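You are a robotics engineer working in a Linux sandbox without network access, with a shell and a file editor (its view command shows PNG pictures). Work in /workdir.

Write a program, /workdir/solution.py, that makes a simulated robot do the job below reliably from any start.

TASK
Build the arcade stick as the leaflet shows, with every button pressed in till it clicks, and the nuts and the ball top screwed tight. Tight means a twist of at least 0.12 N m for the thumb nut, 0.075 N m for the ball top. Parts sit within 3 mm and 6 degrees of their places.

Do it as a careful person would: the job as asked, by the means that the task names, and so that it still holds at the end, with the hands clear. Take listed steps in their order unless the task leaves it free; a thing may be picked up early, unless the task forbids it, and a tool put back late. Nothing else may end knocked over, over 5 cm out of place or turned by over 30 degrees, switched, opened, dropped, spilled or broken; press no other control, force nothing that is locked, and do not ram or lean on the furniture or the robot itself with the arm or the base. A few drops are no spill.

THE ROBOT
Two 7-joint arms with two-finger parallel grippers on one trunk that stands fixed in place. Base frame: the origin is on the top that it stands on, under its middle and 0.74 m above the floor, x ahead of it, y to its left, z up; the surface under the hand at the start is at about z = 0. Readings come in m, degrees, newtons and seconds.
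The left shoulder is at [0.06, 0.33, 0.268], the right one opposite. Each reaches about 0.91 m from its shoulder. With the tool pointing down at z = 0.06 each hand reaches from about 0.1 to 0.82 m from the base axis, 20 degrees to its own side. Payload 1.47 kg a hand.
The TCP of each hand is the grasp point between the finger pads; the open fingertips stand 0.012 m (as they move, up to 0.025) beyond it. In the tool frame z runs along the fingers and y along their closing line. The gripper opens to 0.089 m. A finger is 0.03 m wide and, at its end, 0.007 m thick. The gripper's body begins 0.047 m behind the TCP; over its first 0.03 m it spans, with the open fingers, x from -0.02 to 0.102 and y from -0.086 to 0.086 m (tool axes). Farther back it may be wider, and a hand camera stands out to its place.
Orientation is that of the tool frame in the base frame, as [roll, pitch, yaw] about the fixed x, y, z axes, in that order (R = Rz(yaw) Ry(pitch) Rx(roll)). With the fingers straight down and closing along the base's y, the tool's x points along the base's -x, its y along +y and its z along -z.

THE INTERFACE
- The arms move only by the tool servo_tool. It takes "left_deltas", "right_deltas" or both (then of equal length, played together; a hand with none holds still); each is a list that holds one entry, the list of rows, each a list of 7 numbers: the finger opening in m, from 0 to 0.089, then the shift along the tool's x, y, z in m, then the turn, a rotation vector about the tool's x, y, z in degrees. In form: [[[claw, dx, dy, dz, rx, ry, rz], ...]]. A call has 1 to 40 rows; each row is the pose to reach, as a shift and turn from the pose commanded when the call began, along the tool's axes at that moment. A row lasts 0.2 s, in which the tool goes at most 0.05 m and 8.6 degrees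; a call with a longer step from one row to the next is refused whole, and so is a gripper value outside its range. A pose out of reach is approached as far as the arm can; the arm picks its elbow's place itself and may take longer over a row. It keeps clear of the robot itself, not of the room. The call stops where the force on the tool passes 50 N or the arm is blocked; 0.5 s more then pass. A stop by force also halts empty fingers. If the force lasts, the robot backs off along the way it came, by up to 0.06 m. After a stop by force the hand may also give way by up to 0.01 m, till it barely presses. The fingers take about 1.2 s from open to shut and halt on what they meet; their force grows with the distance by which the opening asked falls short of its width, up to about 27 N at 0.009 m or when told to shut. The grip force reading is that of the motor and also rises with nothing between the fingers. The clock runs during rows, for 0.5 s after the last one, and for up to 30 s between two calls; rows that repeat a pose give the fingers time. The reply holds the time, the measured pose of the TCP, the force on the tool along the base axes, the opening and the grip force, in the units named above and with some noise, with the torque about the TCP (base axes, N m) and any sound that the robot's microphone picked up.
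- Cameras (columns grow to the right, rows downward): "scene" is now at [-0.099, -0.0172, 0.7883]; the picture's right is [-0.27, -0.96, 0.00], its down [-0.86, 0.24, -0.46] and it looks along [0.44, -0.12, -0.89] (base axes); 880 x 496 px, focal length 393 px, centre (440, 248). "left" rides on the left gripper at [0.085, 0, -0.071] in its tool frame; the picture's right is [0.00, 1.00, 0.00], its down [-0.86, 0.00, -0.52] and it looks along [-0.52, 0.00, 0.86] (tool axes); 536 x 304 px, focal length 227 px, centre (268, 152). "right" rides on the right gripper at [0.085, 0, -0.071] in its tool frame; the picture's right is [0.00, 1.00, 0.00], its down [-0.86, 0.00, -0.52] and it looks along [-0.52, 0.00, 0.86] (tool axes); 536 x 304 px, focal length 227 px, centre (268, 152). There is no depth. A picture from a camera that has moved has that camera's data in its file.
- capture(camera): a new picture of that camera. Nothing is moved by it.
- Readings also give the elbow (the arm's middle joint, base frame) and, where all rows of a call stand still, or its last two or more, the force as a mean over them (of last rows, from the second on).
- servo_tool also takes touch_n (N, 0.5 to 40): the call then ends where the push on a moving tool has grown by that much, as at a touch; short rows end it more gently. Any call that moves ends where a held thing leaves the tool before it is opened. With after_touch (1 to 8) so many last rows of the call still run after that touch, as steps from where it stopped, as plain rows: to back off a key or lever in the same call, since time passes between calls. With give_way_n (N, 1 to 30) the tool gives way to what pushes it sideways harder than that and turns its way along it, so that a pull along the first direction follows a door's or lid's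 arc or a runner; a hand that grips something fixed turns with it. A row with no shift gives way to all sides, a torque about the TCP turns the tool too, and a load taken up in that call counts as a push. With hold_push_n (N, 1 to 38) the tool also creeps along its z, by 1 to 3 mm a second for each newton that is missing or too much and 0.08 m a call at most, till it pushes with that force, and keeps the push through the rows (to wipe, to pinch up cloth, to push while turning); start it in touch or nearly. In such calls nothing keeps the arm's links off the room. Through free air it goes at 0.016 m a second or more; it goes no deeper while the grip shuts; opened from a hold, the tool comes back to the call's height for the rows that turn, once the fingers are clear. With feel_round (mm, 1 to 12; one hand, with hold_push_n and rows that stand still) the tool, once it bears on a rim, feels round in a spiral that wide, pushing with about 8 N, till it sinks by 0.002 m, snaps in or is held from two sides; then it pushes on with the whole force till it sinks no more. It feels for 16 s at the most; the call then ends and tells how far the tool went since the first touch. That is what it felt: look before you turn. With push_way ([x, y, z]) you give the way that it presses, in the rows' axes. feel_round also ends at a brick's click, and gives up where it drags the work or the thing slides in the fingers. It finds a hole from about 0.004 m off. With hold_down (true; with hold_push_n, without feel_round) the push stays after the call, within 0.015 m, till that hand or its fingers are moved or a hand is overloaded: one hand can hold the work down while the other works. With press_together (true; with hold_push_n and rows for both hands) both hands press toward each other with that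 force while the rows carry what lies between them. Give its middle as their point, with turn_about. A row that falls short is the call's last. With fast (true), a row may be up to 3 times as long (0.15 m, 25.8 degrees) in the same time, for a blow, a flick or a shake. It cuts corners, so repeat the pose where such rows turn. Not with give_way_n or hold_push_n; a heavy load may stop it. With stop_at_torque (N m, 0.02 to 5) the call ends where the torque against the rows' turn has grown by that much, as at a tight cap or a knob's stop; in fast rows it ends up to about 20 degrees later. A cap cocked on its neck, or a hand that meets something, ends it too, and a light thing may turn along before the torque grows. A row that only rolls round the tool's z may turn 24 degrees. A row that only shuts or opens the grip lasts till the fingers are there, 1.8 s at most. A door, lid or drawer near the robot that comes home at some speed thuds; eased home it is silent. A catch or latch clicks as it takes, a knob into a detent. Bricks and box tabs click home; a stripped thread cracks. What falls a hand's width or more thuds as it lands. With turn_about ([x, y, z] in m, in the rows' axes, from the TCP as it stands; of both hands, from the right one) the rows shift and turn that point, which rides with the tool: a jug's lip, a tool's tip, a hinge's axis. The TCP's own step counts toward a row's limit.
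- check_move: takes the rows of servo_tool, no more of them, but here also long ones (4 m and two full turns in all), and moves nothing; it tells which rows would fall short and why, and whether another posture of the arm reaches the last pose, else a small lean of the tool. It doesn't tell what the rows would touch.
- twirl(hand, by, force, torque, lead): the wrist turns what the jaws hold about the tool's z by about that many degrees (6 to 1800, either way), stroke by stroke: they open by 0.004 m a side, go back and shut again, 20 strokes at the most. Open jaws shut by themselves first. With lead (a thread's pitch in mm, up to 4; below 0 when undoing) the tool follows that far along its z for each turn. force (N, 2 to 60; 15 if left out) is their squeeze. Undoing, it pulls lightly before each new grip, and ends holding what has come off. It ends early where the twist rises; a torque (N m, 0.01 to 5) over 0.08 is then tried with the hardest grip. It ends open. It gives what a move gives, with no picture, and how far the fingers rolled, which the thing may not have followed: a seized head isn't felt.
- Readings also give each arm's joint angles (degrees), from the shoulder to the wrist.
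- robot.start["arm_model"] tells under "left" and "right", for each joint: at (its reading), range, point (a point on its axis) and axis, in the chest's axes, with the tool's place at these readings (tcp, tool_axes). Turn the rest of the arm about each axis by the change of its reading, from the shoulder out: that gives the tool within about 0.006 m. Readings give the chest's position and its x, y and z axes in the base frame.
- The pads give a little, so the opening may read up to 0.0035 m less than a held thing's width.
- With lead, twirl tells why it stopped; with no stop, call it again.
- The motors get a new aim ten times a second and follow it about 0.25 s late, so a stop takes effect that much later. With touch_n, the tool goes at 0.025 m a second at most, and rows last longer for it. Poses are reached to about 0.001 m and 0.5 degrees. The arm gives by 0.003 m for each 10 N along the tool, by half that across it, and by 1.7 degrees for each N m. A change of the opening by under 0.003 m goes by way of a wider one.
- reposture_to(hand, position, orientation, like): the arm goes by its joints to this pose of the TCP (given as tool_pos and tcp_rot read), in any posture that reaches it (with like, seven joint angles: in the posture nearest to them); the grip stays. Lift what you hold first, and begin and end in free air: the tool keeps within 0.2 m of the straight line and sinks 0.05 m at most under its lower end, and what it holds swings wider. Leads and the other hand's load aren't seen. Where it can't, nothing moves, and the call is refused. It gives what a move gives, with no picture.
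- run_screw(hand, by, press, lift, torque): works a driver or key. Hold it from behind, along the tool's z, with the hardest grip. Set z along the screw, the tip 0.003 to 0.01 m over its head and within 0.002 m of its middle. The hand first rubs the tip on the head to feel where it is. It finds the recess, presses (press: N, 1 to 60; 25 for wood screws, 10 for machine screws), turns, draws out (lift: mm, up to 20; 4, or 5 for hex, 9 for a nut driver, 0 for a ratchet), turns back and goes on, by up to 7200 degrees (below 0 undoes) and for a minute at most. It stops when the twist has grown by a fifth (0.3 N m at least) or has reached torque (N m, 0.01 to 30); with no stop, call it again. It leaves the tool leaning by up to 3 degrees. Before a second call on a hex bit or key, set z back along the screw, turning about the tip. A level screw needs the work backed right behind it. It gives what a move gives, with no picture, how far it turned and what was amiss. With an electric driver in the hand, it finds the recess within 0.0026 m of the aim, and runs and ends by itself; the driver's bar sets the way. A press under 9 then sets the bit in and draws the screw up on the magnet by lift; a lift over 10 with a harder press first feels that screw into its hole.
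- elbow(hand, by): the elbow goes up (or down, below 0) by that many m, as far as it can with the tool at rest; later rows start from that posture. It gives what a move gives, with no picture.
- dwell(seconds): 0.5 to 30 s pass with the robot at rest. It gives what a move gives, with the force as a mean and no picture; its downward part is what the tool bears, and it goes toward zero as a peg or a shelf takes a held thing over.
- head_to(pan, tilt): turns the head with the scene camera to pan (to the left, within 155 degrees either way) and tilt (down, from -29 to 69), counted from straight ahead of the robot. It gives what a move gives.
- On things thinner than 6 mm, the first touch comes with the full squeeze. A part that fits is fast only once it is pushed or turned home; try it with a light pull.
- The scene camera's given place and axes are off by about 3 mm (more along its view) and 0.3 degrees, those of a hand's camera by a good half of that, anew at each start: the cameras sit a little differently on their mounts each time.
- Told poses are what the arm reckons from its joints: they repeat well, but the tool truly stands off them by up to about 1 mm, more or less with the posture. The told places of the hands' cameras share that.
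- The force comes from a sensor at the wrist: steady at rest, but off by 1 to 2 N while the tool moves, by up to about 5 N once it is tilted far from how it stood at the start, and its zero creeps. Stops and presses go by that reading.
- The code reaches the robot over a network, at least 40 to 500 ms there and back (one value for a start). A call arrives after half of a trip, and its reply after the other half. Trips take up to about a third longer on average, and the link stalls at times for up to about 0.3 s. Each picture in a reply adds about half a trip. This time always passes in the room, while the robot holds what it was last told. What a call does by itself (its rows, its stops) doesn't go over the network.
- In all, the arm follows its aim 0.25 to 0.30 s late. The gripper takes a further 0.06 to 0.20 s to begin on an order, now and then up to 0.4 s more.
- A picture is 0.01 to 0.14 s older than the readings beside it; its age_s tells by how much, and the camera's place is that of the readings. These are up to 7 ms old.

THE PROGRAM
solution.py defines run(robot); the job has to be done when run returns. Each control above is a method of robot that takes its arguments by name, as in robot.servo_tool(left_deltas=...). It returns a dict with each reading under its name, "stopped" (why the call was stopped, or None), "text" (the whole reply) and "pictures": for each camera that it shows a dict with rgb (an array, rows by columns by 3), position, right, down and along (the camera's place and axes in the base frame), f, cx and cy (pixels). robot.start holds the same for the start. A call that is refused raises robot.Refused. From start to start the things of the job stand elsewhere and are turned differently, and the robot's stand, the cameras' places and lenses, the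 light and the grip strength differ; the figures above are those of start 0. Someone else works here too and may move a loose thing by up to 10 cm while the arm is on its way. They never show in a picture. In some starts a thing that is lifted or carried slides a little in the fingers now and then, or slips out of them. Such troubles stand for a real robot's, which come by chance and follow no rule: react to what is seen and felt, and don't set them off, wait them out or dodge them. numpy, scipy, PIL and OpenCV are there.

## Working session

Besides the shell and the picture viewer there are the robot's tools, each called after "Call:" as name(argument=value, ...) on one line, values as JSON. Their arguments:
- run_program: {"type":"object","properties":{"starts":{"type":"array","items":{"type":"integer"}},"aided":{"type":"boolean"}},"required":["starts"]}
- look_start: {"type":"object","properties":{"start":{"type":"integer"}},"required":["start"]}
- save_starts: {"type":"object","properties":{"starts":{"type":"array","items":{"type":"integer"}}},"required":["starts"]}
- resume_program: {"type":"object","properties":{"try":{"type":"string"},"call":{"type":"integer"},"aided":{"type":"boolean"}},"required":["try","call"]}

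Start 0 reads:
time: 0.0
left_tool_pos: [0.3829, 0.0813, 0.3369]
left_tcp_rot: [-179.9, 0.0, -180.0]
left_force: [0.0, 0.0, 0.0]
left_wrist_torque: [0.0, 0.0, 0.0]
left_width: 0.0887
left_finger_force: 0.0
left_joint angles: [37.1, -13.9, 0.4, 113.6, 0.1, 80.2, -142.5]
left_elbow: [0.0439, 0.3411, 0.565]
right_tool_pos: [0.3847, -0.2569, 0.2926]
right_tcp_rot: [-180.0, -0.1, 180.0]
right_force: [0.0, 0.0, 0.0]
right_wrist_torque: [0.0, 0.0, 0.0]
right_width: 0.0887
right_finger_force: 0.0
right_joint angles: [18.8, -28.6, -4.9, 133.0, -2.4, 75.6, -164.9]
right_elbow: [-0.0281, -0.365, 0.5499]
chest position: [0.0002, 0.0001, 0.2679]
chest axes: [[1.0, 0.0, 0.0], [0.0, 1.0, 0.0], [0.0, 0.0, 1.0]]
head pan, tilt: [-15.8, 62.8]
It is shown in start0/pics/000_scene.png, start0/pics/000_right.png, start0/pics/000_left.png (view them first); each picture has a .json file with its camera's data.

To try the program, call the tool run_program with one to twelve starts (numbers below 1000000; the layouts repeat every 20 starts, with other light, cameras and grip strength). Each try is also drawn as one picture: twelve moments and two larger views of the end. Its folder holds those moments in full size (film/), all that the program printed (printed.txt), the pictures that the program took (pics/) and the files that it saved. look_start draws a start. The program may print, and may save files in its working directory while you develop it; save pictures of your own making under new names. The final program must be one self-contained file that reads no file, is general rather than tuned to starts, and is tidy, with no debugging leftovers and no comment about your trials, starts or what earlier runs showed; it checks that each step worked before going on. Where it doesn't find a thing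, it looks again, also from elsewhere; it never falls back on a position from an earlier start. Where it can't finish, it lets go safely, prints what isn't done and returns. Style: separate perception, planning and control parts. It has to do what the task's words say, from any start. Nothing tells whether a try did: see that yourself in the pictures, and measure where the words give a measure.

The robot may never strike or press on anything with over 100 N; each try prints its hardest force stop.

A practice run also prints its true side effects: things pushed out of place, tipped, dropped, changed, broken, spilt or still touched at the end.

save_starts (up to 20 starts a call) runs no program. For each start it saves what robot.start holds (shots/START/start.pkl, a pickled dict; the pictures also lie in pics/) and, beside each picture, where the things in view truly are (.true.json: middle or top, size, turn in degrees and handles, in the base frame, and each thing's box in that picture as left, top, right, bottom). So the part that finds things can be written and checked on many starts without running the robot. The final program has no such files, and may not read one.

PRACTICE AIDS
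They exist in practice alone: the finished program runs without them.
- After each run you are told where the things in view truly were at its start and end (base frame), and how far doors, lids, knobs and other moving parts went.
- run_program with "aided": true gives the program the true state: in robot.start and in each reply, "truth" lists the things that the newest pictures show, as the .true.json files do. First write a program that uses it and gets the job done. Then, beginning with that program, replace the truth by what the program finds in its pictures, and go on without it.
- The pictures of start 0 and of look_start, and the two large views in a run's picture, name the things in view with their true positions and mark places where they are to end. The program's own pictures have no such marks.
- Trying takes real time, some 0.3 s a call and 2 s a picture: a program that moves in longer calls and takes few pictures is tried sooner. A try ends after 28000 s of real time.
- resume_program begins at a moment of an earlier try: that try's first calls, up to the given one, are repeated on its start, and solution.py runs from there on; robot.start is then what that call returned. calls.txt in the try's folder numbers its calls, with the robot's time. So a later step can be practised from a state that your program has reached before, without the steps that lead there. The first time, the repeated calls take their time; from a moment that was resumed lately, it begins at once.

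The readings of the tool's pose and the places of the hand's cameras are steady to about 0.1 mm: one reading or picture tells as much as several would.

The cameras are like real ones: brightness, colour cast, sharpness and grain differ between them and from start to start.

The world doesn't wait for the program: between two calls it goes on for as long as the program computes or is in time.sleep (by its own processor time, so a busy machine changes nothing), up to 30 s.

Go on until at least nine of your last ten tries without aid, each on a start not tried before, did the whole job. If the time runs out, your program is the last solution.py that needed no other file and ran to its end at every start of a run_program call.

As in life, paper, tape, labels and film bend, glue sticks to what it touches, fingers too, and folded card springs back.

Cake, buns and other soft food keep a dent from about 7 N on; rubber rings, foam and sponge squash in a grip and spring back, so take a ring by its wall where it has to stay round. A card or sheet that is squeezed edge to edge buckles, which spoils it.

```bash
cd /workdir; ls -laR . | head -50; for f in start0/pics/*.json; do echo $f; cat $f; echo; done; nproc; free -g; python3 -V; pip list 2>/dev/null
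```

```text
.:
total 16
drwxr-xr-x  4 agent agent 4096 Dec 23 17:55 .
drwxr-xr-x 22 root  root  4096 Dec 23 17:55 ..
drwxr-xr-x  2 agent agent 4096 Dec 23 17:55 pics
drwxr-xr-x  3 agent agent 4096 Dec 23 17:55 start0

./pics:
total 8
drwxr-xr-x 2 agent agent 4096 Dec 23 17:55 .
drwxr-xr-x 4 agent agent 4096 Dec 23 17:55 ..

./start0:
total 12
drwxr-xr-x 3 agent agent 4096 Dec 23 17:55 .
drwxr-xr-x 4 agent agent 4096 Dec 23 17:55 ..
drwxr-xr-x 2 agent agent 4096 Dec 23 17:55 pics

./start0/pics:
total 1280
drwxr-xr-x 2 agent agent   4096 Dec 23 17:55 .
drwxr-xr-x 3 agent agent   4096 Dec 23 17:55 ..
-rw-r--r-- 1 agent agent    196 Jan  1  1970 000_left.json
-rw-r--r-- 1 agent agent 292440 Jan  1  1970 000_left.png
-rw-r--r-- 1 agent agent    193 Jan  1  1970 000_right.json
-rw-r--r-- 1 agent agent 291035 Jan  1  1970 000_right.png
-rw-r--r-- 1 agent agent    198 Jan  1  1970 000_scene.json
-rw-r--r-- 1 agent agent 696882 Jan  1  1970 000_scene.png
start0/pics/000_left.json
{"position": [0.2977, 0.081, 0.4081], "right": [-0.0016, 1.0, -0.0018], "down": [0.8563, 0.0022, 0.5165], "along": [0.5165, -0.0006, -0.8563], "f": 226.9, "cx": 268.0, "cy": 152.0, "age_s": 0.031}
start0/pics/000_right.json
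{"position": [0.3002, -0.2573, 0.3631], "right": [0.0, 1.0, -0.001], "down": [0.8575, 0.0004, 0.5145], "along": [0.5145, -0.0008, -0.8575], "f": 226.9, "cx": 268.0, "cy": 152.0, "age_s": 0.042}
start0/pics/000_scene.json
{"position": [-0.099, -0.0172, 0.7883], "right": [-0.272, -0.9623, 0.0], "down": [-0.8562, 0.242, -0.4565], "along": [0.4393, -0.1242, -0.8897], "f": 392.7, "cx": 440.0, "cy": 248.0, "age_s": 0.034}
2
               total        used        free      shared  buff/cache   available
Mem:               3           0           3           0           0           3
Swap:              0           0           0
Python 3.13.15
```

View /workdir/start0/pics/000_scene.png

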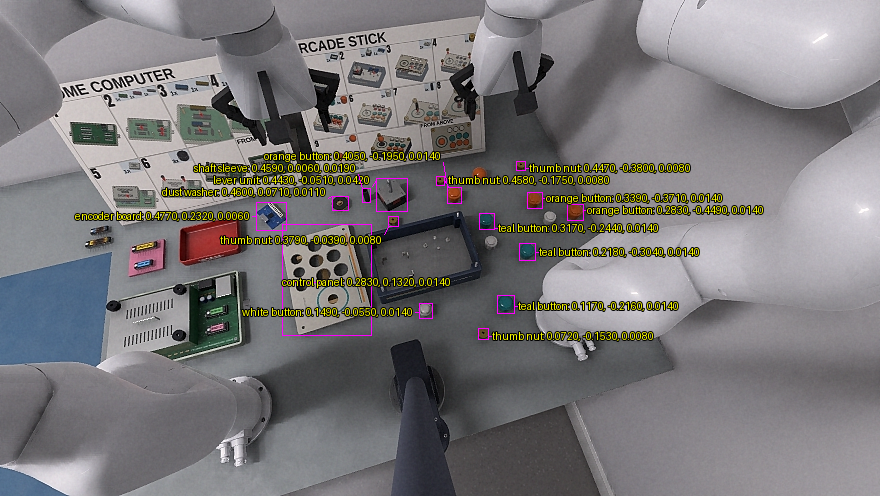

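View /workdir/start0/pics/000_right.png

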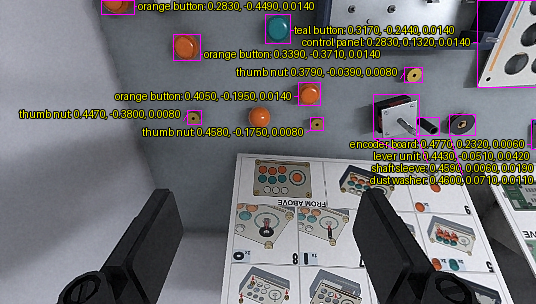

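View /workdir/start0/pics/000_left.png

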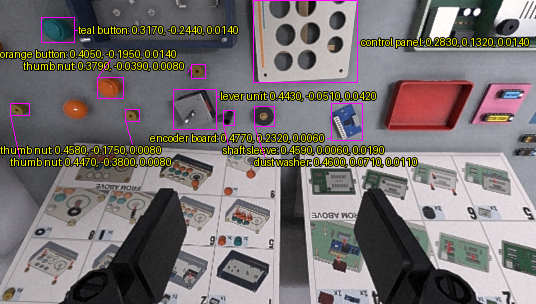

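Call:
save_starts(starts=[0,1,2,3,4,5,6,7,8,9,10,11,12,13,14,15,16,17,18,19])

```text
shots/0: start.pkl, pics/000_scene.true.json, pics/000_right.true.json, pics/000_left.true.json
shots/1: start.pkl, pics/000_scene.true.json, pics/000_right.true.json, pics/000_left.true.json
shots/2: start.pkl, pics/000_scene.true.json, pics/000_right.true.json, pics/000_left.true.json
shots/3: start.pkl, pics/000_scene.true.json, pics/000_right.true.json, pics/000_left.true.json
shots/4: start.pkl, pics/000_scene.true.json, pics/000_right.true.json, pics/000_left.true.json
shots/5: start.pkl, pics/000_scene.true.json, pics/000_right.true.json, pics/000_left.true.json
shots/6: start.pkl, pics/000_scene.true.json, pics/000_right.true.json, pics/000_left.true.json
shots/7: start.pkl, pics/000_scene.true.json, pics/000_right.true.json, pics/000_left.true.json
shots/8: start.pkl, pics/000_scene.true.json, pics/000_right.true.json, pics/000_left.true.json
shots/9: start.pkl, pics/000_scene.true.json, pics/000_right.true.json, pics/000_left.true.json
shots/10: start.pkl, pics/000_scene.true.json, pics/000_right.true.json, pics/000_left.true.json
shots/11: start.pkl, pics/000_scene.true.json, pics/000_right.true.json, pics/000_left.true.json
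shots/12: start.pkl, pics/000_scene.true.json, pics/000_right.true.json, pics/000_left.true.json
shots/13: start.pkl, pics/000_scene.true.json, pics/000_right.true.json, pics/000_left.true.json
shots/14: start.pkl, pics/000_scene.true.json, pics/000_right.true.json, pics/000_left.true.json
shots/15: start.pkl, pics/000_scene.true.json, pics/000_right.true.json, pics/000_left.true.json
shots/16: start.pkl, pics/000_scene.true.json, pics/000_right.true.json, pics/000_left.true.json
shots/17: start.pkl, pics/000_scene.true.json, pics/000_right.true.json, pics/000_left.true.json
shots/18: start.pkl, pics/000_scene.true.json, pics/000_right.true.json, pics/000_left.true.json
shots/19: start.pkl, pics/000_scene.true.json, pics/000_right.true.json, pics/000_left.true.json
```

Call:
look_start(start=1)

```text
time: 0.0
left_tool_pos: [0.4594, -0.0536, 0.2284]
left_tcp_rot: [-180.0, 0.0, -180.0]
left_force: [0.0, 0.0, 0.0]
left_wrist_torque: [0.0, 0.0, 0.0]
left_width: 0.0888
left_finger_force: 0.0
left_joint angles: [37.7, 16.2, 7.1, 96.4, -2.1, 67.5, -134.8]
left_elbow: [0.1598, 0.244, 0.5351]
right_tool_pos: [0.39, -0.4529, 0.283]
right_tcp_rot: [-179.9, 0.0, -179.9]
right_force: [0.0, 0.0, 0.0]
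right_wrist_torque: [0.0, 0.0, 0.0]
right_width: 0.0888
right_finger_force: 0.1
right_joint angles: [-59.4, -29.7, 31.8, 131.1, 15.6, 75.3, 144.8]
right_elbow: [0.03, -0.2239, 0.545]
chest position: [-0.0, -0.0001, 0.2679]
chest axes: [[1.0, 0.0, 0.0], [0.0, 1.0, 0.0], [0.0, 0.0, 1.0]]
head pan, tilt: [-22.3, 64.6]
pictures: runs/002_start1/pics/000_scene.png, runs/002_start1/pics/000_right.png, runs/002_start1/pics/000_left.png
```

```bash
cd /workdir; ls -la shots/0 shots/0/pics; cat shots/0/pics/000_scene.true.json; python3 -c "
import pickle
d=pickle.load(open('shots/0/start.pkl','rb'))
for k,v in d.items():
    if k=='pictures': 
        for c,p in v.items(): print(c,{a:(b.shape if a=='rgb' else b) for a,b in p.items()})
    else: print(k,repr(v))
"; python3 -c "
import numpy, scipy, cv2, PIL; print(numpy.__version__, scipy.__version__, cv2.__version__, PIL.__version__)
try:
    import matplotlib; print('mpl')
except Exception as e: print(e)"
```

```text
shots/0:
total 2252
drwxr-xr-x  3 agent agent    4096 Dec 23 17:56 .
drwxr-xr-x 22 agent agent    4096 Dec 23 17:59 ..
drwxr-xr-x  2 agent agent    4096 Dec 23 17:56 pics
-rw-r--r--  1 agent agent 2291799 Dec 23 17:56 start.pkl

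shots/0/pics:
total 1276
drwxr-xr-x 2 agent agent   4096 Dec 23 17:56 .
drwxr-xr-x 3 agent agent   4096 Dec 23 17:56 ..
-rw-r--r-- 1 agent agent    196 Jan  1  1970 000_left.json
-rw-r--r-- 1 agent agent 285128 Jan  1  1970 000_left.png
-rw-r--r-- 1 agent agent   2573 Jan  1  1970 000_left.true.json
-rw-r--r-- 1 agent agent    193 Jan  1  1970 000_right.json
-rw-r--r-- 1 agent agent 280380 Jan  1  1970 000_right.png
-rw-r--r-- 1 agent agent   2632 Jan  1  1970 000_right.true.json
-rw-r--r-- 1 agent agent    198 Jan  1  1970 000_scene.json
-rw-r--r-- 1 agent agent 701666 Jan  1  1970 000_scene.png
-rw-r--r-- 1 agent agent   2762 Jan  1  1970 000_scene.true.json
{"time_s": 0.0, "things": [{"name": "encoder board", "centre": [0.477, 0.232, 0.006], "size": [0.066, 0.04, 0.011], "yaw": 29.0, "tilt": 0, "foot_top_z": [0.0, 0.011], "box": [256, 202, 286, 230]}, {"name": "lever unit", "centre": [0.443, -0.051, 0.042], "size": [0.052, 0.052, 0.083], "yaw": 17.0, "tilt": 0, "foot_top_z": [0.0, 0.083], "box": [376, 178, 407, 211]}, {"name": "control panel", "centre": [0.283, 0.132, 0.014], "size": [0.22, 0.15, 0.003], "yaw": 3.0, "tilt": 0, "foot_top_z": [0.012, 0.015], "box": [282, 224, 371, 335]}, {"name": "shaft sleeve", "centre": [0.459, 0.006, 0.019], "size": [0.014, 0.014, 0.038], "yaw": 106.0, "tilt": 0, "foot_top_z": [0.0, 0.038], "box": [362, 188, 370, 202]}, {"name": "dust washer", "centre": [0.46, 0.071, 0.011], "size": [0.038, 0.038, 0.002], "yaw": 83.0, "tilt": 0, "foot_top_z": [0.01, 0.013], "box": [332, 196, 348, 210]}, {"name": "thumb nut", "centre": [0.379, -0.039, 0.008], "size": [0.02, 0.02, 0.016], "yaw": -54.0, "tilt": 0, "foot_top_z": [0.0, 0.016], "box": [388, 216, 398, 226]}, {"name": "thumb nut", "centre": [0.072, -0.153, 0.008], "size": [0.02, 0.02, 0.016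], "yaw": 117.0, "tilt": 0, "foot_top_z": [0.0, 0.016], "box": [478, 328, 488, 339]}, {"name": "thumb nut", "centre": [0.458, -0.175, 0.008], "size": [0.02, 0.02, 0.016], "yaw": -7.0, "tilt": 0, "foot_top_z": [0.0, 0.016], "box": [436, 176, 444, 185]}, {"name": "thumb nut", "centre": [0.447, -0.38, 0.008], "size": [0.02, 0.02, 0.016], "yaw": 82.0, "tilt": 0, "foot_top_z": [0.0, 0.016], "box": [516, 161, 525, 170]}, {"name": "orange button", "centre": [0.283, -0.449, 0.014], "size": [0.033, 0.033, 0.029], "yaw": -98.0, "tilt": 0, "foot_top_z": [0.0, 0.029], "box": [567, 204, 583, 220]}, {"name": "orange button", "centre": [0.405, -0.195, 0.014], "size": [0.033, 0.033, 0.029], "yaw": -50.0, "tilt": 0, "foot_top_z": [0.0, 0.029], "box": [447, 187, 461, 203]}, {"name": "orange button", "centre": [0.339, -0.371, 0.014], "size": [0.033, 0.033, 0.029], "yaw": 128.0, "tilt": 0, "foot_top_z": [0.0, 0.029], "box": [527, 192, 542, 208]}, {"name": "teal button", "centre": [0.317, -0.244, 0.014], "size": [0.033, 0.033, 0.029], "yaw": -13.0, "tilt": 0, "foot_top_z": [0.0, 0.029], "box": [479, 213, 494, 229]}, {"name": "teal button", "centre": [0.117, -0.216, 0.014], "size": [0.033, 0.033, 0.029], "yaw": -159.0, "tilt": 0, "foot_top_z": [0.0, 0.029], "box": [497, 295, 514, 313]}, {"name": "teal button", "centre": [0.218, -0.304, 0.014], "size": [0.033, 0.033, 0.029], "yaw": 118.0, "tilt": 0, "foot_top_z": [0.0, 0.029], "box": [519, 243, 535, 260]}, {"name": "white button", "centre": [0.149, -0.055, 0.014], "size": [0.027, 0.027, 0.029], "yaw": 134.0, "tilt": 0, "foot_top_z": [0.0, 0.029], "box": [419, 303, 432, 318]}]}stopped None
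text 'time: 0.0\nleft_tool_pos: [0.3829, 0.0813, 0.3369]\nleft_tcp_rot: [-179.9, 0.0, -180.0]\nleft_force: [0.0, 0.0, 0.0]\nleft_wrist_torque: [0.0, 0.0, 0.0]\nleft_width: 0.0887\nleft_finger_force: 0.0\nleft_joint angles: [37.1, -13.9, 0.4, 113.6, 0.1, 80.2, -142.5]\nleft_elbow: [0.0439, 0.3411, 0.565]\nright_tool_pos: [0.3847, -0.2569, 0.2926]\nright_tcp_rot: [-180.0, -0.1, 180.0]\nright_force: [0.0, 0.0, 0.0]\nright_wrist_torque: [0.0, 0.0, 0.0]\nright_width: 0.0887\nright_finger_force: 0.0\nright_joint angles: [18.8, -28.6, -4.9, 133.0, -2.4, 75.6, -164.9]\nright_elbow: [-0.0281, -0.365, 0.5499]\nchest position: [0.0002, 0.0001, 0.2679]\nchest axes: [[1.0, 0.0, 0.0], [0.0, 1.0, 0.0], [0.0, 0.0, 1.0]]\nhead pan, tilt: [-15.8, 62.8]'
time 0.0
left_tool_pos [0.3829, 0.0813, 0.3369]
left_tcp_rot [-179.9, 0.0, -180.0]
left_force [0.0, 0.0, 0.0]
left_wrist_torque [0.0, 0.0, 0.0]
left_width 0.0887
left_finger_force 0.0
left_joint angles [37.1, -13.9, 0.4, 113.6, 0.1, 80.2, -142.5]
left_elbow [0.0439, 0.3411, 0.565]
right_tool_pos [0.3847, -0.2569, 0.2926]
right_tcp_rot [-180.0, -0.1, 180.0]
right_force [0.0, 0.0, 0.0]
right_wrist_torque [0.0, 0.0, 0.0]
right_width 0.0887
right_finger_force 0.0
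right_joint angles [18.8, -28.6, -4.9, 133.0, -2.4, 75.6, -164.9]
right_elbow [-0.0281, -0.365, 0.5499]
chest position [0.0002, 0.0001, 0.2679]
chest axes [[1.0, 0.0, 0.0], [0.0, 1.0, 0.0], [0.0, 0.0, 1.0]]
head pan, tilt [-15.8, 62.8]
scene {'position': array([-0.099 , -0.0172,  0.7883]), 'right': array([-0.272 , -0.9623,  0.    ]), 'down': array([-0.8562,  0.242 , -0.4565]), 'along': array([ 0.4393, -0.1242, -0.8897]), 'f': 392.7, 'cx': 440.0, 'cy': 248.0, 'age_s': 0.034, 'rgb': (496, 880, 3)}
right {'position': array([ 0.3002, -0.2573,  0.3631]), 'right': array([ 0.   ,  1.   , -0.001]), 'down': array([8.575e-01, 4.000e-04, 5.145e-01]), 'along': array([ 5.145e-01, -8.000e-04, -8.575e-01]), 'f': 226.9, 'cx': 268.0, 'cy': 152.0, 'age_s': 0.042, 'rgb': (304, 536, 3)}
left {'position': array([0.2977, 0.081 , 0.4081]), 'right': array([-0.0016,  1.    , -0.0018]), 'down': array([0.8563, 0.0022, 0.5165]), 'along': array([ 5.165e-01, -6.000e-04, -8.563e-01]), 'f': 226.9, 'cx': 268.0, 'cy': 152.0, 'age_s': 0.031, 'rgb': (304, 536, 3)}
arm_model {'left': {'at': [37.08, -13.88, 0.44, 113.59, 0.14, 80.25, -142.47], 'range': [[-175.0, 175.0], [-116.0, 118.0], [-175.0, 175.0], [-3.0, 181.0], [-175.0, 175.0], [-95.0, 178.0], [-175.0, 175.0]], 'point': [[0.06, 0.33, 0.0], [0.06, 0.33, 0.0], [0.0039, 0.3724, 0.2845], [0.0444, 0.3413, 0.2971], [0.3225, 0.1278, 0.3156], [0.3225, 0.1278, 0.3156], [0.3828, 0.0814, 0.2187]], 'axis': [[0.0, 0.0, -1.0], [0.6029, 0.7978, 0.0], [0.1913, -0.1446, -0.9708], [0.6089, 0.7933, 0.0019], [-0.7821, 0.5999, 0.1688], [0.6085, 0.7935, -0.0006], [-0.0001, 0.0009, 1.0]], 'slides': [False, False, False, False, False, False, False], 'tcp': [0.3828, 0.0813, 0.0689], 'tool_axes': [[-1.0, -0.0008, -0.0001], [-0.0008, 1.0, -0.0009], [0.0001, -0.0009, -1.0]]}, 'right':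 {'at': [18.77, -28.63, -4.93, 133.04, -2.41, 75.62, -164.92], 'range': [[-175.0, 175.0], [-116.0, 118.0], [-175.0, 175.0], [-3.0, 181.0], [-175.0, 175.0], [-95.0, 178.0], [-175.0, 175.0]], 'point': [[0.06, -0.33, 0.0], [0.06, -0.33, 0.0], [-0.0729, -0.3752, 0.2572], [-0.028, -0.3647, 0.2823], [0.3118, -0.2767, 0.2715], [0.3118, -0.2767, 0.2715], [0.385, -0.257, 0.1744]], 'axis': [[0.0, 0.0, 1.0], [-0.3218, 0.9468, 0.0], [-0.4537, -0.1542, 0.8777], [-0.2492, 0.9676, 0.0412], [0.935, 0.2514, -0.2502], [-0.2596, 0.9657, 0.0004], [-0.0021, -0.0001, -1.0]], 'slides': [False, False, False, False, False, False, False], 'tcp': [0.3847, -0.257, 0.0246], 'tool_axes': [[-1.0, 0.0006, 0.0021], [0.0006, 1.0, -0.0001], [-0.0021, -0.0001, -1.0]]}}
2.3.5 1.16.1 4.12.0 12.3.0
No module named 'matplotlib'
```

View /workdir/runs/002_start1/pics/000_scene.png

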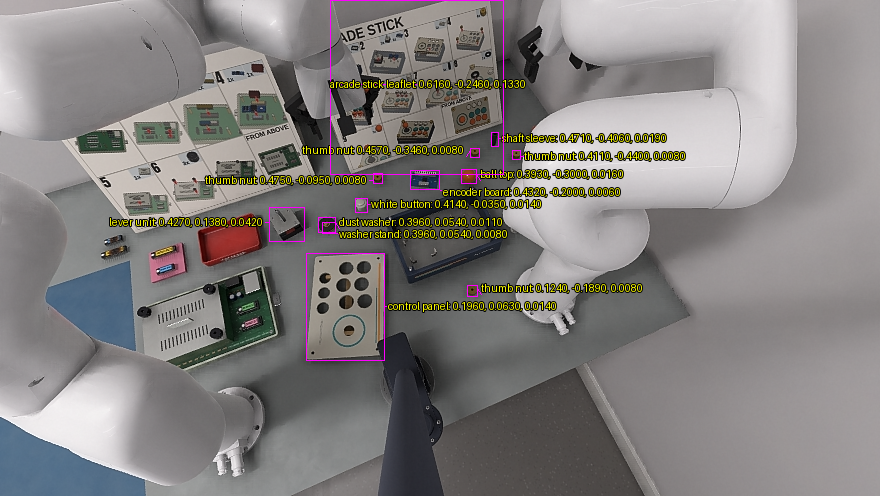

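```bash
cd /workdir; mkdir -p tools view; python3 -c "
import json,pickle,glob
from collections import defaultdict
D=defaultdict(list)
for s in range(20):
    seen={}
    for c in ['scene','left','right']:
        for t in json.load(open(f'shots/{s}/pics/000_{c}.true.json'))['things']:
            seen[(t['name'],tuple(t['centre']))]=t
    for t in seen.values(): D[t['name']].append((s,t))
for n,l in D.items():
    print(n,len(l), {k:v for k,v in l[0][1].items() if k not in ('box','name')})
    import numpy as np
    c=np.array([t['centre'] for s,t in l]); print('   range',c.min(0),c.max(0), 'yaw',[t['yaw'] for s,t in l][:20] if 'button' not in n and 'nut' not in n else '', set(tuple(t['size']) for s,t in l))
"
python3 -c "
from PIL import Image
for k in range(4):
    ims=[Image.open(f'shots/{s}/pics/000_scene.png').crop((60,0,760,420)) for s in range(k*6,min(20,k*6+6))]
    W=Image.new('RGB',(1400,1260))
    for i,im in enumerate(ims): W.paste(im,((i%2)*700,(i//2)*420))
    W.save(f'view/scenes{k}.png')
"
```

```text
encoder board 20 {'centre': [0.477, 0.232, 0.006], 'size': [0.066, 0.04, 0.011], 'yaw': 29.0, 'tilt': 0, 'foot_top_z': [0.0, 0.011]}
   range [ 0.376 -0.509  0.006] [0.5   0.232 0.006] yaw [29.0, 61.0, 58.0, 146.0, -28.0, 65.0, -108.0, -122.0, -80.0, 27.0, -108.0, -143.0, 96.0, -8.0, 71.0, 86.0, -91.0, -98.0, 76.0, -75.0] {(0.066, 0.04, 0.011)}
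lever unit 20 {'centre': [0.443, -0.051, 0.042], 'size': [0.052, 0.052, 0.083], 'yaw': 17.0, 'tilt': 0, 'foot_top_z': [0.0, 0.083]}
   range [ 0.393 -0.413  0.042] [0.494 0.138 0.042] yaw [17.0, -168.0, -180.0, 95.0, -137.0, -31.0, -118.0, -62.0, 156.0, -92.0, -91.0, 171.0, -87.0, 159.0, -70.0, -40.0, -2.0, -87.0, -72.0, -158.0] {(0.052, 0.052, 0.083)}
control panel 20 {'centre': [0.283, 0.132, 0.014], 'size': [0.22, 0.15, 0.003], 'yaw': 3.0, 'tilt': 0, 'foot_top_z': [0.012, 0.015]}
   range [ 0.178 -0.164  0.014] [0.293 0.196 0.014] yaw [3.0, -19.0, 2.0, -26.0, -5.0, -6.0, -6.0, 5.0, 4.0, -26.0, -3.0, 1.0, -5.0, 1.0, 0.0, -6.0, -14.0, -7.0, 5.0, -27.0] {(0.22, 0.15, 0.003)}
shaft sleeve 20 {'centre': [0.459, 0.006, 0.019], 'size': [0.014, 0.014, 0.038], 'yaw': 106.0, 'tilt': 0, 'foot_top_z': [0.0, 0.038]}
   range [ 0.155 -0.704  0.019] [0.508 0.078 0.019] yaw [106.0, -159.0, -95.0, -100.0, 9.0, -179.0, 137.0, -145.0, 23.0, -45.0, 3.0, 174.0, 38.0, 148.0, 169.0, 142.0, -121.0, -22.0, 1.0, 13.0] {(0.014, 0.014, 0.038)}
dust washer 20 {'centre': [0.46, 0.071, 0.011], 'size': [0.038, 0.038, 0.002], 'yaw': 83.0, 'tilt': 0, 'foot_top_z': [0.01, 0.013]}
   range [ 0.365 -0.206  0.011] [0.527 0.145 0.011] yaw [83.0, 78.0, 83.0, 125.0, 98.0, 103.0, 86.0, 93.0, 87.0, 75.0, 99.0, 93.0, 118.0, 98.0, 99.0, 53.0, 121.0, 122.0, 63.0, 105.0] {(0.038, 0.038, 0.002)}
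thumb nut 76 {'centre': [0.379, -0.039, 0.008], 'size': [0.02, 0.02, 0.016], 'yaw': -54.0, 'tilt': 0, 'foot_top_z': [0.0, 0.016]}
   range [ 0.016 -0.725  0.008] [0.499 0.142 0.008] yaw  {(0.02, 0.02, 0.016)}
orange button 56 {'centre': [0.283, -0.449, 0.014], 'size': [0.033, 0.033, 0.029], 'yaw': -98.0, 'tilt': 0, 'foot_top_z': [0.0, 0.029]}
   range [ 0.021 -0.728  0.014] [ 0.511 -0.069  0.014] yaw  {(0.033, 0.033, 0.029)}
teal button 53 {'centre': [0.317, -0.244, 0.014], 'size': [0.033, 0.033, 0.029], 'yaw': -13.0, 'tilt': 0, 'foot_top_z': [0.0, 0.029]}
   range [ 0.007 -0.751  0.014] [ 0.537 -0.177  0.014] yaw  {(0.033, 0.033, 0.029)}
white button 29 {'centre': [0.149, -0.055, 0.014], 'size': [0.027, 0.027, 0.029], 'yaw': 134.0, 'tilt': 0, 'foot_top_z': [0.0, 0.029]}
   range [ 0.024 -0.739  0.014] [ 0.493 -0.035  0.014] yaw  {(0.027, 0.027, 0.029)}
ball top 4 {'centre': [0.393, -0.3, 0.016], 'size': [0.035, 0.034, 0.032], 'yaw': -176.0, 'tilt': 0, 'foot_top_z': [0.0, 0.032]}
   range [ 0.393 -0.3    0.016] [ 0.484 -0.022  0.016] yaw [-176.0, -169.0, 27.0, 106.0] {(0.035, 0.034, 0.032)}
washer stand 1 {'centre': [0.396, 0.054, 0.008], 'size': [0.034, 0.034, 0.015], 'yaw': 78.0, 'tilt': 0, 'foot_top_z': [0.0, 0.015]}
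   range [0.396 0.054 0.008] [0.396 0.054 0.008] yaw [78.0] {(0.034, 0.034, 0.015)}
arcade stick leaflet 1 {'centre': [0.616, -0.246, 0.133], 'size': [0.42, 0.193, 0.265], 'yaw': -89.0, 'tilt': 0, 'foot_top_z': [0.0, 0.265]}
   range [ 0.616 -0.246  0.133] [ 0.616 -0.246  0.133] yaw [-89.0] {(0.42, 0.193, 0.265)}
```

View /workdir/view/scenes0.png

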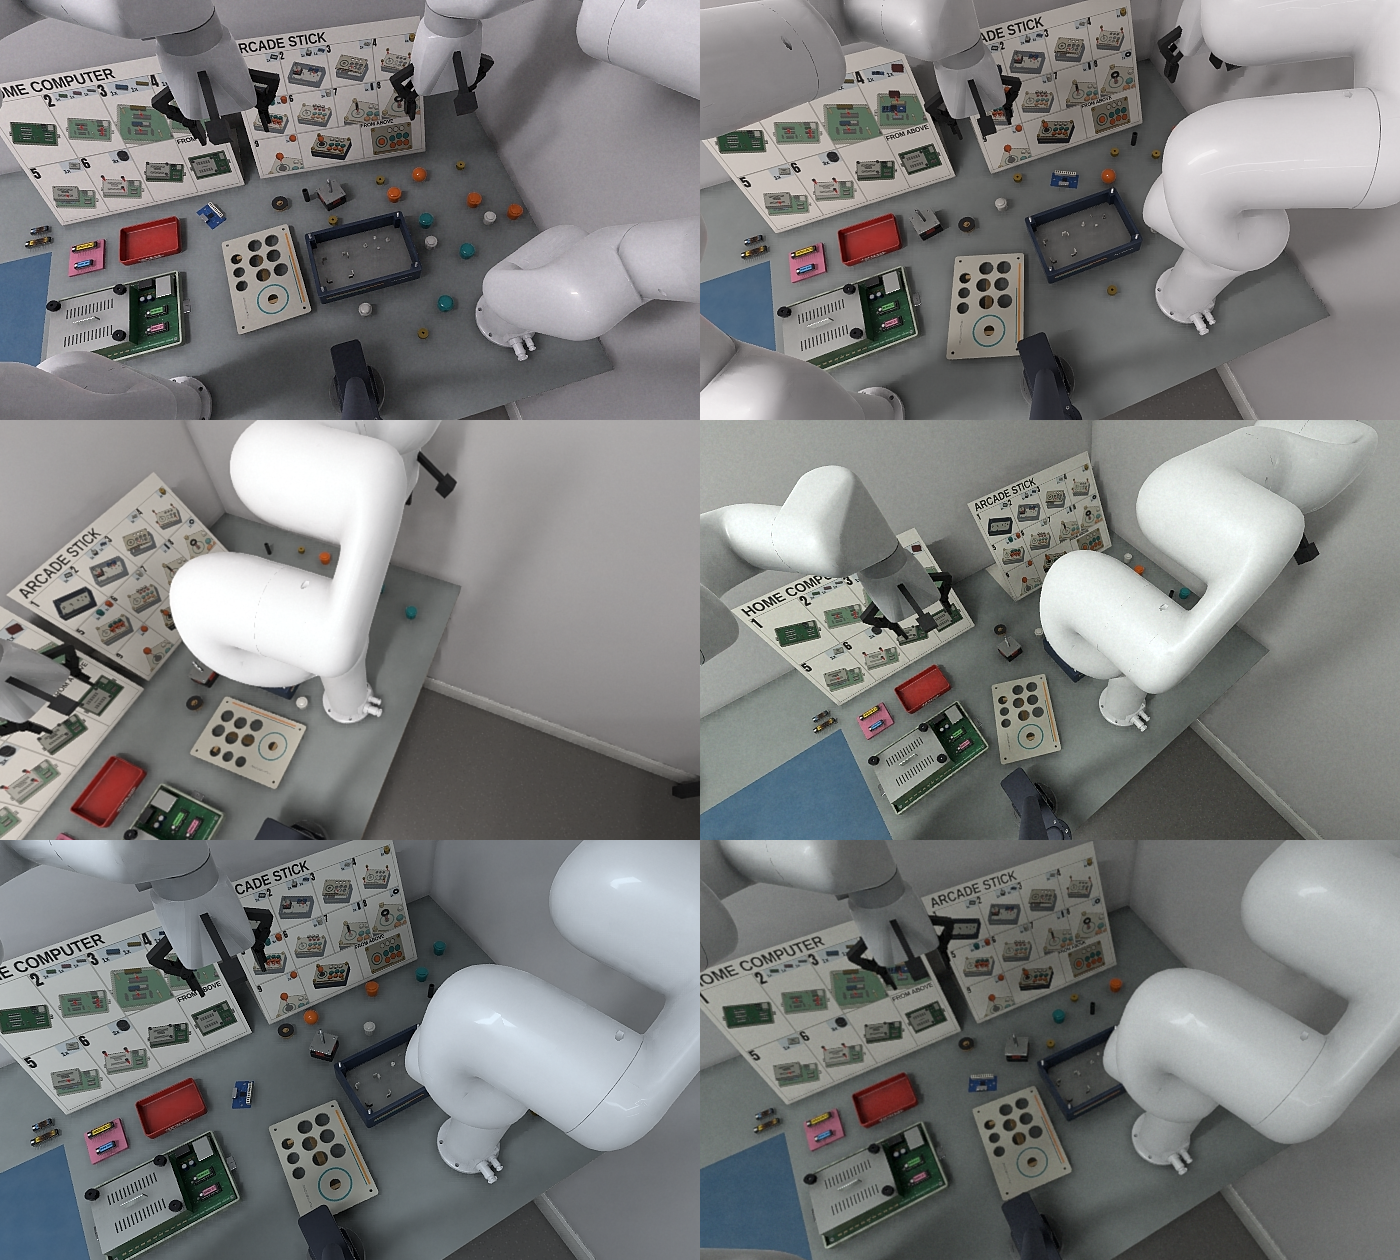

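```bash
cd /workdir; cat > solution.py <<'EOF'
import numpy as np, sys, os, time
from scipy.spatial.transform import Rotation as Rot, Slerp
from PIL import Image

def rmat(rpy): return Rot.from_euler('xyz', rpy, degrees=True).as_matrix()
def down(yaw=0., tilt=0.):
    return Rot.from_euler('z', yaw, degrees=True).as_matrix() @ Rot.from_euler('y', -tilt, degrees=True).as_matrix() @ np.diag([-1.,1,-1])

class Arm:
    def __init__(s, robot, side):
        s.r=robot; s.side=side; s.sync(robot.start); s.w=0.089
    def sync(s, rep):
        s.p=np.array(rep[s.side+'_tool_pos']); s.R=rmat(rep[s.side+'_tcp_rot'])
    def move(s, p, R=None, w=None, step=0.04, **kw):
        R = s.R if R is None else R
        w = s.w if w is None else w
        d=s.R.T@(np.array(p)-s.p); rv=Rot.from_matrix(s.R.T@R).as_rotvec(degrees=True)
        n=int(max(1,np.ceil(np.linalg.norm(d)/step),np.ceil(np.linalg.norm(rv)/8)))
        rows=[[w,*(d*k/n),*(rv*k/n)] for k in range(1,n+1)]
        rep=s.r.servo_tool(**{s.side+'_deltas':[[list(map(float,r)) for r in rows]]}, **kw)
        s.w=w
        if rep['stopped']: print('STOP',rep['stopped']); s.sync(rep)
        else: s.p=np.array(p,float); s.R=R
        return rep
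    def look(s, cam, R):
        return s.move(np.array(cam)-R@np.array([0.085,0,-0.071]),R)

def run(robot):
    print(os.getcwd(), os.path.exists('/workdir/tools'), [a for a in dir(robot) if not a.startswith('__')])
    L=Arm(robot,'left'); A=Arm(robot,'right')
    r=L.move([0.35,0.35,0.33]); print(r['text']); print(r.keys(), r['pictures'].keys())
    R=down(0,22)
    n=np.array([-0.8,0,0.6]); up=np.array([0.6,0,0.8])
    c=np.array([0.616,-0.12,0.133])
    r=A.look(c+n*0.30,R); print(r['text'])
    r=robot.capture(camera='right'); print(r['text'])
    r=robot.capture(camera='scene')
    for v in (0.07,-0.02,-0.09):
        for y in (0.12,0,-0.12):
            r=A.look(c+n*0.165+up*v+np.array([0,y,0]),R)
            robot.capture(camera='right')
    r=A.move([0.30,-0.12,0.2],down(0,31))
    for (x,y) in ((0.28,-0.10),(0.28,0.1),(0.44,0.0),(0.44,0.2),(0.35,-0.25)):
        R=down(0,-31)
        A.look([x,y,0.24],R)
        robot.capture(camera='right')
EOF
```

```text
(no output)
```

Call:
run_program(starts=[0], aided=true)

```text
start 0: the program ran to its end; ended at 39 s after 33 calls; force stops 0; side effects: none; picture: runs/003_start0/film.png
truly, at the start (base frame, m): encoder board middle [0.477, 0.232, 0.006], turned 29.0 degrees; lever unit middle [0.443, -0.051, 0.042], turned 17.0 degrees; control panel middle [0.283, 0.132, 0.014], turned 3.0 degrees; shaft sleeve middle [0.459, 0.006, 0.019], turned 106.0 degrees; dust washer middle [0.46, 0.071, 0.011], turned 83.0 degrees; thumb nut middle [0.379, -0.039, 0.008], turned -54.0 degrees; thumb nut middle [0.072, -0.153, 0.008], turned 117.0 degrees; thumb nut middle [0.458, -0.175, 0.008], turned -7.0 degrees; thumb nut middle [0.447, -0.38, 0.008], turned 82.0 degrees; orange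 button middle [0.283, -0.449, 0.014], turned -98.0 degrees; orange button middle [0.405, -0.195, 0.014], turned -50.0 degrees; orange button middle [0.339, -0.371, 0.014], turned 128.0 degrees; teal button middle [0.317, -0.244, 0.014], turned -13.0 degrees; teal button middle [0.117, -0.216, 0.014], turned -159.0 degrees; teal button middle [0.218, -0.304, 0.014], turned 118.0 degrees; white button middle [0.149, -0.055, 0.014], turned 134.0 degrees
truly, at the end (base frame, m): encoder board middle [0.477, 0.232, 0.006], turned 29.0 degrees; lever unit middle [0.443, -0.051, 0.042], turned 17.0 degrees; control panel middle [0.283, 0.132, 0.014], turned 3.0 degrees; shaft sleeve middle [0.459, 0.006, 0.019], turned 106.0 degrees; dust washer middle [0.46, 0.071, 0.011], turned 83.0 degrees; thumb nut middle [0.379, -0.039, 0.008], turned -54.0 degrees; thumb nut middle [0.072, -0.153, 0.008], turned 117.0 degrees; thumb nut middle [0.458, -0.175, 0.008], turned -7.0 degrees; thumb nut middle [0.447, -0.38, 0.008], turned 82.0 degrees; orange button middle [0.283, -0.449, 0.014], turned -98.0 degrees; orange button middle [0.405, -0.195, 0.014], turned -50.0 degrees; orange button middle [0.339, -0.371, 0.014], turned 128.0 degrees; teal button middle [0.317, -0.244, 0.014], turned -13.0 degrees; teal button middle [0.117, -0.216, 0.014], turned -159.0 degrees; teal button middle [0.218, -0.304, 0.014], turned 118.0 degrees; white button middle [0.149, -0.055, 0.014], turned 134.0 degrees
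/workdir/runs/003_start0 True ['Refused', '_answer', '_n', 'start']
time: 2.2
left_tool_pos: [0.3496, 0.3505, 0.3298]
left_tcp_rot: [-179.8, 0.0, -180.0]
left_force: [-0.2, -0.6, 0.0]
left_wrist_torque: [0.1, -0.03, 0.0]
left_width: 0.0887
left_finger_force: 0.0
left_joint angles: [29.4, -41.2, -22.8, 132.1, -14.6, 86.8, -167.3]
left_elbow: [-0.0659, 0.4241, 0.52]
right_tool_pos: [0.3847, -0.2569, 0.2925]
right_tcp_rot: [-180.0, -0.1, 180.0]
right_force: [0.1, -0.5, -0.3]
right_wrist_torque: [0.07, 0.01, 0.0]
right_width: 0.0887
right_finger_force: 0.1
right_joint angles: [18.8, -28.6, -4.9, 133.1, -2.4, 75.6, -164.9]
right_elbow: [-0.0281, -0.365, 0.5499]
left joints allow a turn about the tool's z of: [80.0, -360.0]
chest position: [0.0002, 0.0001, 0.2679]
chest axes: [[1.0, 0.0001, 0.0], [-0.0001, 1.0, 0.0], [0.0, 0.0, 1.0]]
head pan, tilt: [-15.8, 62.8]
dict_keys(['stopped', 'text', 'time', 'left_tool_pos', 'left_tcp_rot', 'left_force', 'left_wrist_torque', 'left_width', 'left_finger_force', 'left_joint angles', 'left_elbow', 'right_tool_pos', 'right_tcp_rot', 'right_force', 'right_wrist_torque', 'right_width', 'right_finger_force', 'right_joint angles', 'right_elbow', "left joints allow a turn about the tool's z of", 'chest position', 'chest axes', 'head pan, tilt', 'truth', 'pictures']) dict_keys([])
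time: 3.9
left_tool_pos: [0.3499, 0.3501, 0.33]
left_tcp_rot: [-179.9, 0.0, -180.0]
left_force: [-0.1, -0.3, 0.2]
left_wrist_torque: [0.05, -0.03, 0.0]
left_width: 0.0887
left_finger_force: 0.0
left_joint angles: [29.4, -41.1, -22.7, 132.0, -14.6, 86.8, -167.2]
left_elbow: [-0.0661, 0.424, 0.5211]
right_tool_pos: [0.4815, -0.1194, 0.2785]
right_tcp_rot: [-179.8, 21.8, 179.9]
right_force: [-0.1, 0.1, 0.2]
right_wrist_torque: [-0.01, -0.01, 0.01]
right_width: 0.0887
right_finger_force: 0.0
right_joint angles: [21.1, -14.6, 8.9, 130.2, -12.1, 45.9, -142.8]
right_elbow: [0.035, -0.331, 0.5649]
right joints allow a turn about the tool's z of: [360.0, -30.0]
chest position: [0.0002, 0.0001, 0.2679]
chest axes: [[1.0, 0.0, 0.0], [0.0, 1.0, 0.0], [0.0, 0.0, 1.0]]
head pan, tilt: [-15.8, 62.8]
taken
STOP stopped in row 7 (right hand): the arm was blocked (forearm on something outside); the commanded pose is now the measured one
```

```bash
cd /workdir; ls runs/003_start0 runs/003_start0/pics runs/003_start0/film; cat runs/003_start0/calls.txt | cut -c1-200 | head -50
```

```text
runs/003_start0:
calls.txt
film
film.png
pics
printed.txt
solution.py

runs/003_start0/film:
00_0s.png
01_4s.png
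02_4s.png
03_10s.png
04_15s.png
05_15s.png
06_21s.png
07_21s.png
08_28s.png
09_35s.png
10_35s.png
11_39s.png

runs/003_start0/pics:
000_left.json
000_left.png
000_right.json
000_right.png
000_scene.json
000_scene.png
003_right.json
003_right.png
004_scene.json
004_scene.png
006_right.json
006_right.png
008_right.json
008_right.png
011_right.json
011_right.png
013_right.json
013_right.png
016_right.json
016_right.png
018_right.json
018_right.png
020_right.json
020_right.png
023_right.json
023_right.png
025_right.json
025_right.png
029_right.json
029_right.png
031_right.json
031_right.png
033_right.json
033_right.png
036_right.json
036_right.png
038_right.json
038_right.png
1 2.2 s servo_tool
2 3.9 s servo_tool
3 4.0 s capture
4 4.2 s capture
5 5.9 s servo_tool
6 6.1 s capture
7 8.2 s servo_tool
8 8.3 s capture
9 9.6 s servo_tool
10 9.8 s capture
11 12.7 s servo_tool
12 12.8 s capture
13 14.9 s servo_tool
14 15.1 s capture
15 17.2 s servo_tool
16 17.3 s capture
17 19.4 s servo_tool
18 19.6 s capture
19 20.9 s servo_tool
20 21.0 s capture
21 22.4 s servo_tool
22 22.5 s capture
23 25.6 s servo_tool
24 28.1 s servo_tool
25 28.2 s capture
26 30.7 s servo_tool
27 30.8 s capture
28 32.5 s servo_tool
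29 32.7 s capture
30 35.2 s servo_tool
31 35.4 s capture
32 39.1 s servo_tool
33 39.3 s capture
```

View /workdir/runs/003_start0/film.png

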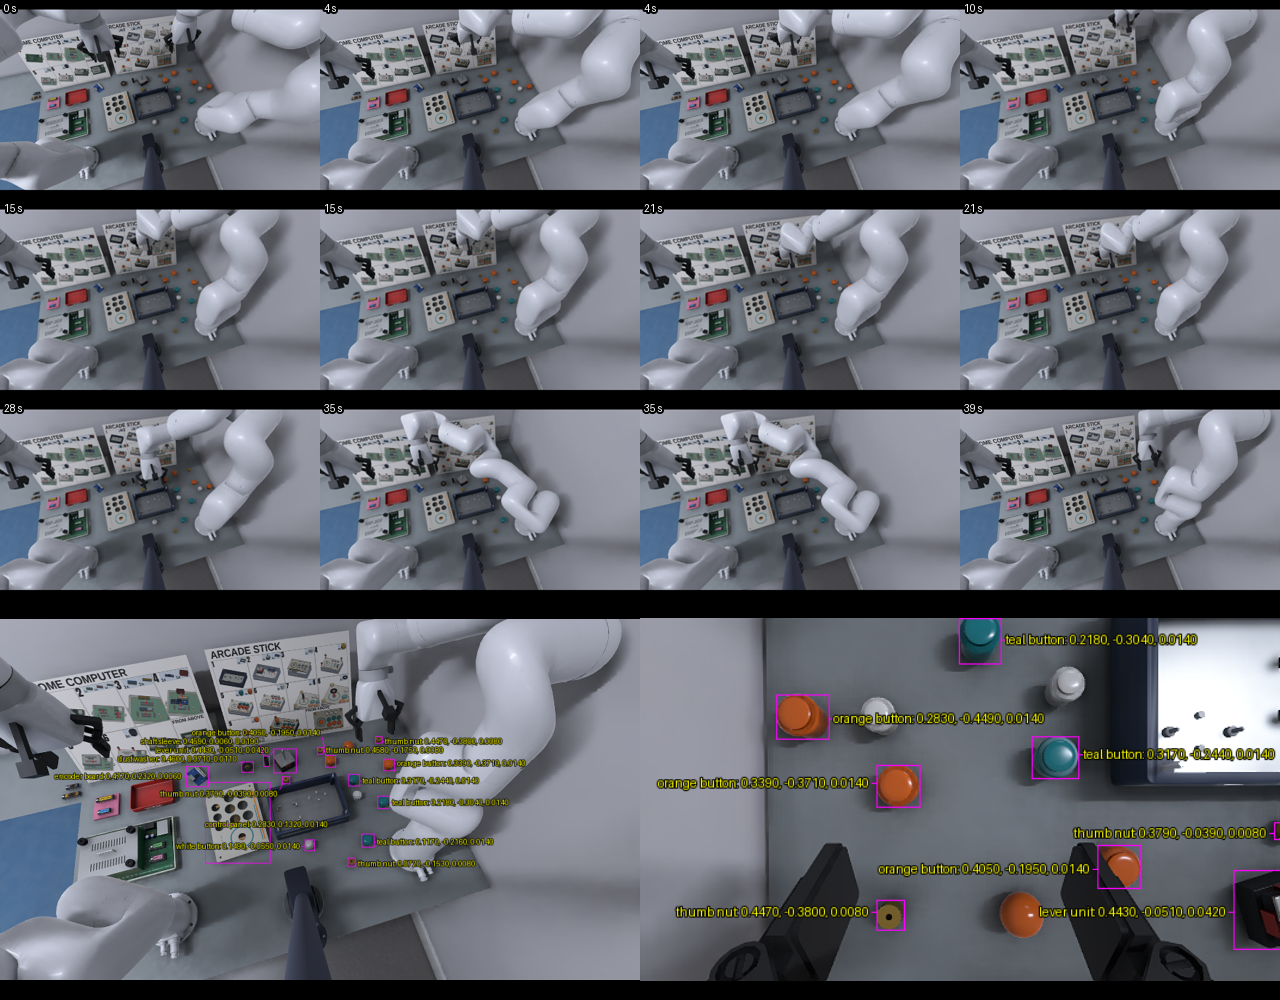

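```bash
cd /workdir; cat > tools/mont.py <<'EOF'
import sys
from PIL import Image, ImageDraw
def mont(files,out,cols=2,scale=1,rot=0,crop=None,label=True):
    ims=[]
    for f in files:
        im=Image.open(f).convert('RGB')
        if crop: im=im.crop(crop)
        if rot: im=im.rotate(rot)
        im=im.resize((int(im.width*scale),int(im.height*scale)),Image.LANCZOS)
        if label: ImageDraw.Draw(im).text((2,2),f.split('/')[-1][:-4],fill=(255,255,0))
        ims.append(im)
    w=max(i.width for i in ims);h=max(i.height for i in ims)
    W=Image.new('RGB',(w*cols,h*((len(ims)+cols-1)//cols)))
    for i,im in enumerate(ims): W.paste(im,((i%cols)*w,(i//cols)*h))
    W.save(out)
if __name__=='__main__':
    import argparse
    a=argparse.ArgumentParser(); a.add_argument('files',nargs='+'); a.add_argument('-o',default='/workdir/view/m.png'); a.add_argument('-c',type=int,default=2); a.add_argument('-s',type=float,default=1); a.add_argument('-r',type=int,default=0); a.add_argument('-k',default=None)
    a=a.parse_args(); mont(a.files,a.o,a.c,a.s,a.r,tuple(map(int,a.k.split(','))) if a.k else None)
EOF
python3 tools/mont.py runs/003_start0/pics/003_right.png -c 1 -s 2.5 -r 180
```

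```text
(no output)
```

View /workdir/view/m.png

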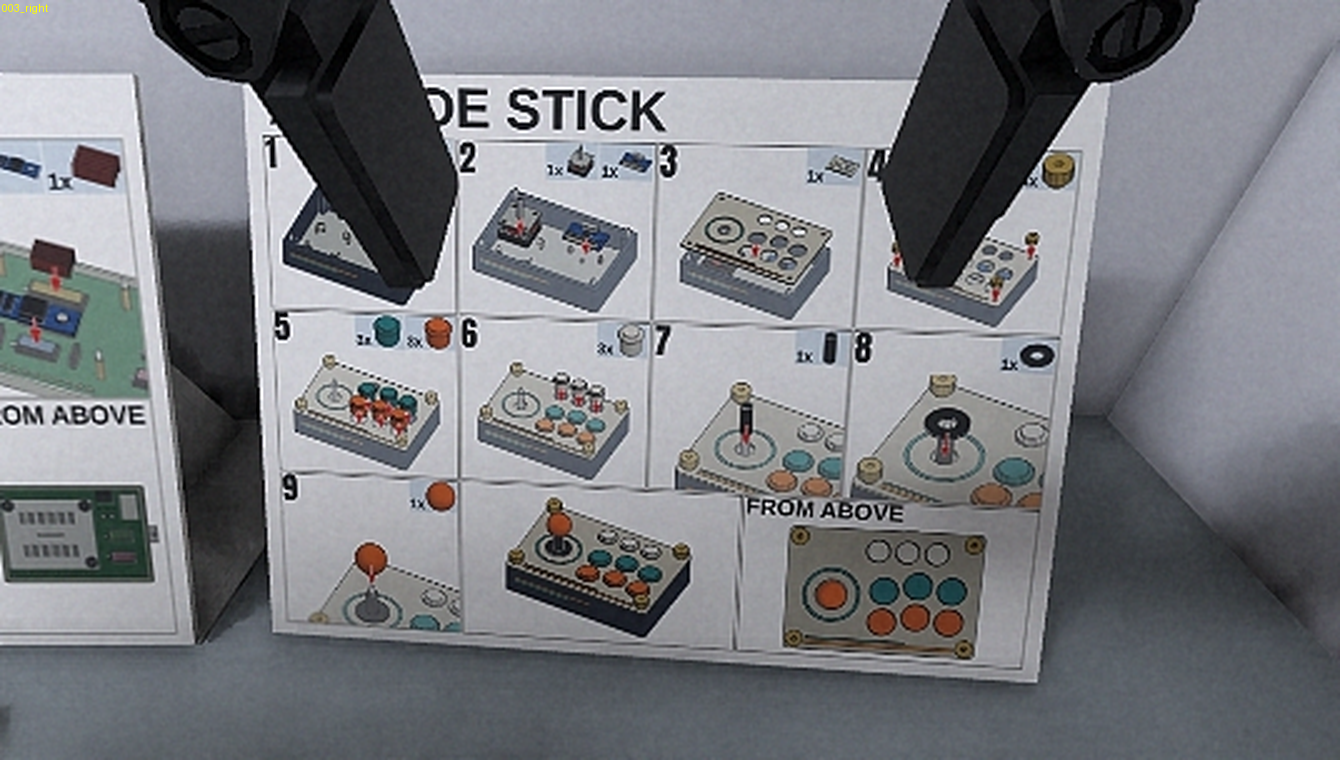

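```bash
cd /workdir; P=runs/003_start0/pics; python3 tools/mont.py $P/006_right.png $P/008_right.png $P/011_right.png $P/013_right.png $P/016_right.png $P/018_right.png $P/020_right.png $P/023_right.png $P/025_right.png -c 3 -s 1.7 -r 180 -k 120,0,416,304
```

```text
(no output)
```

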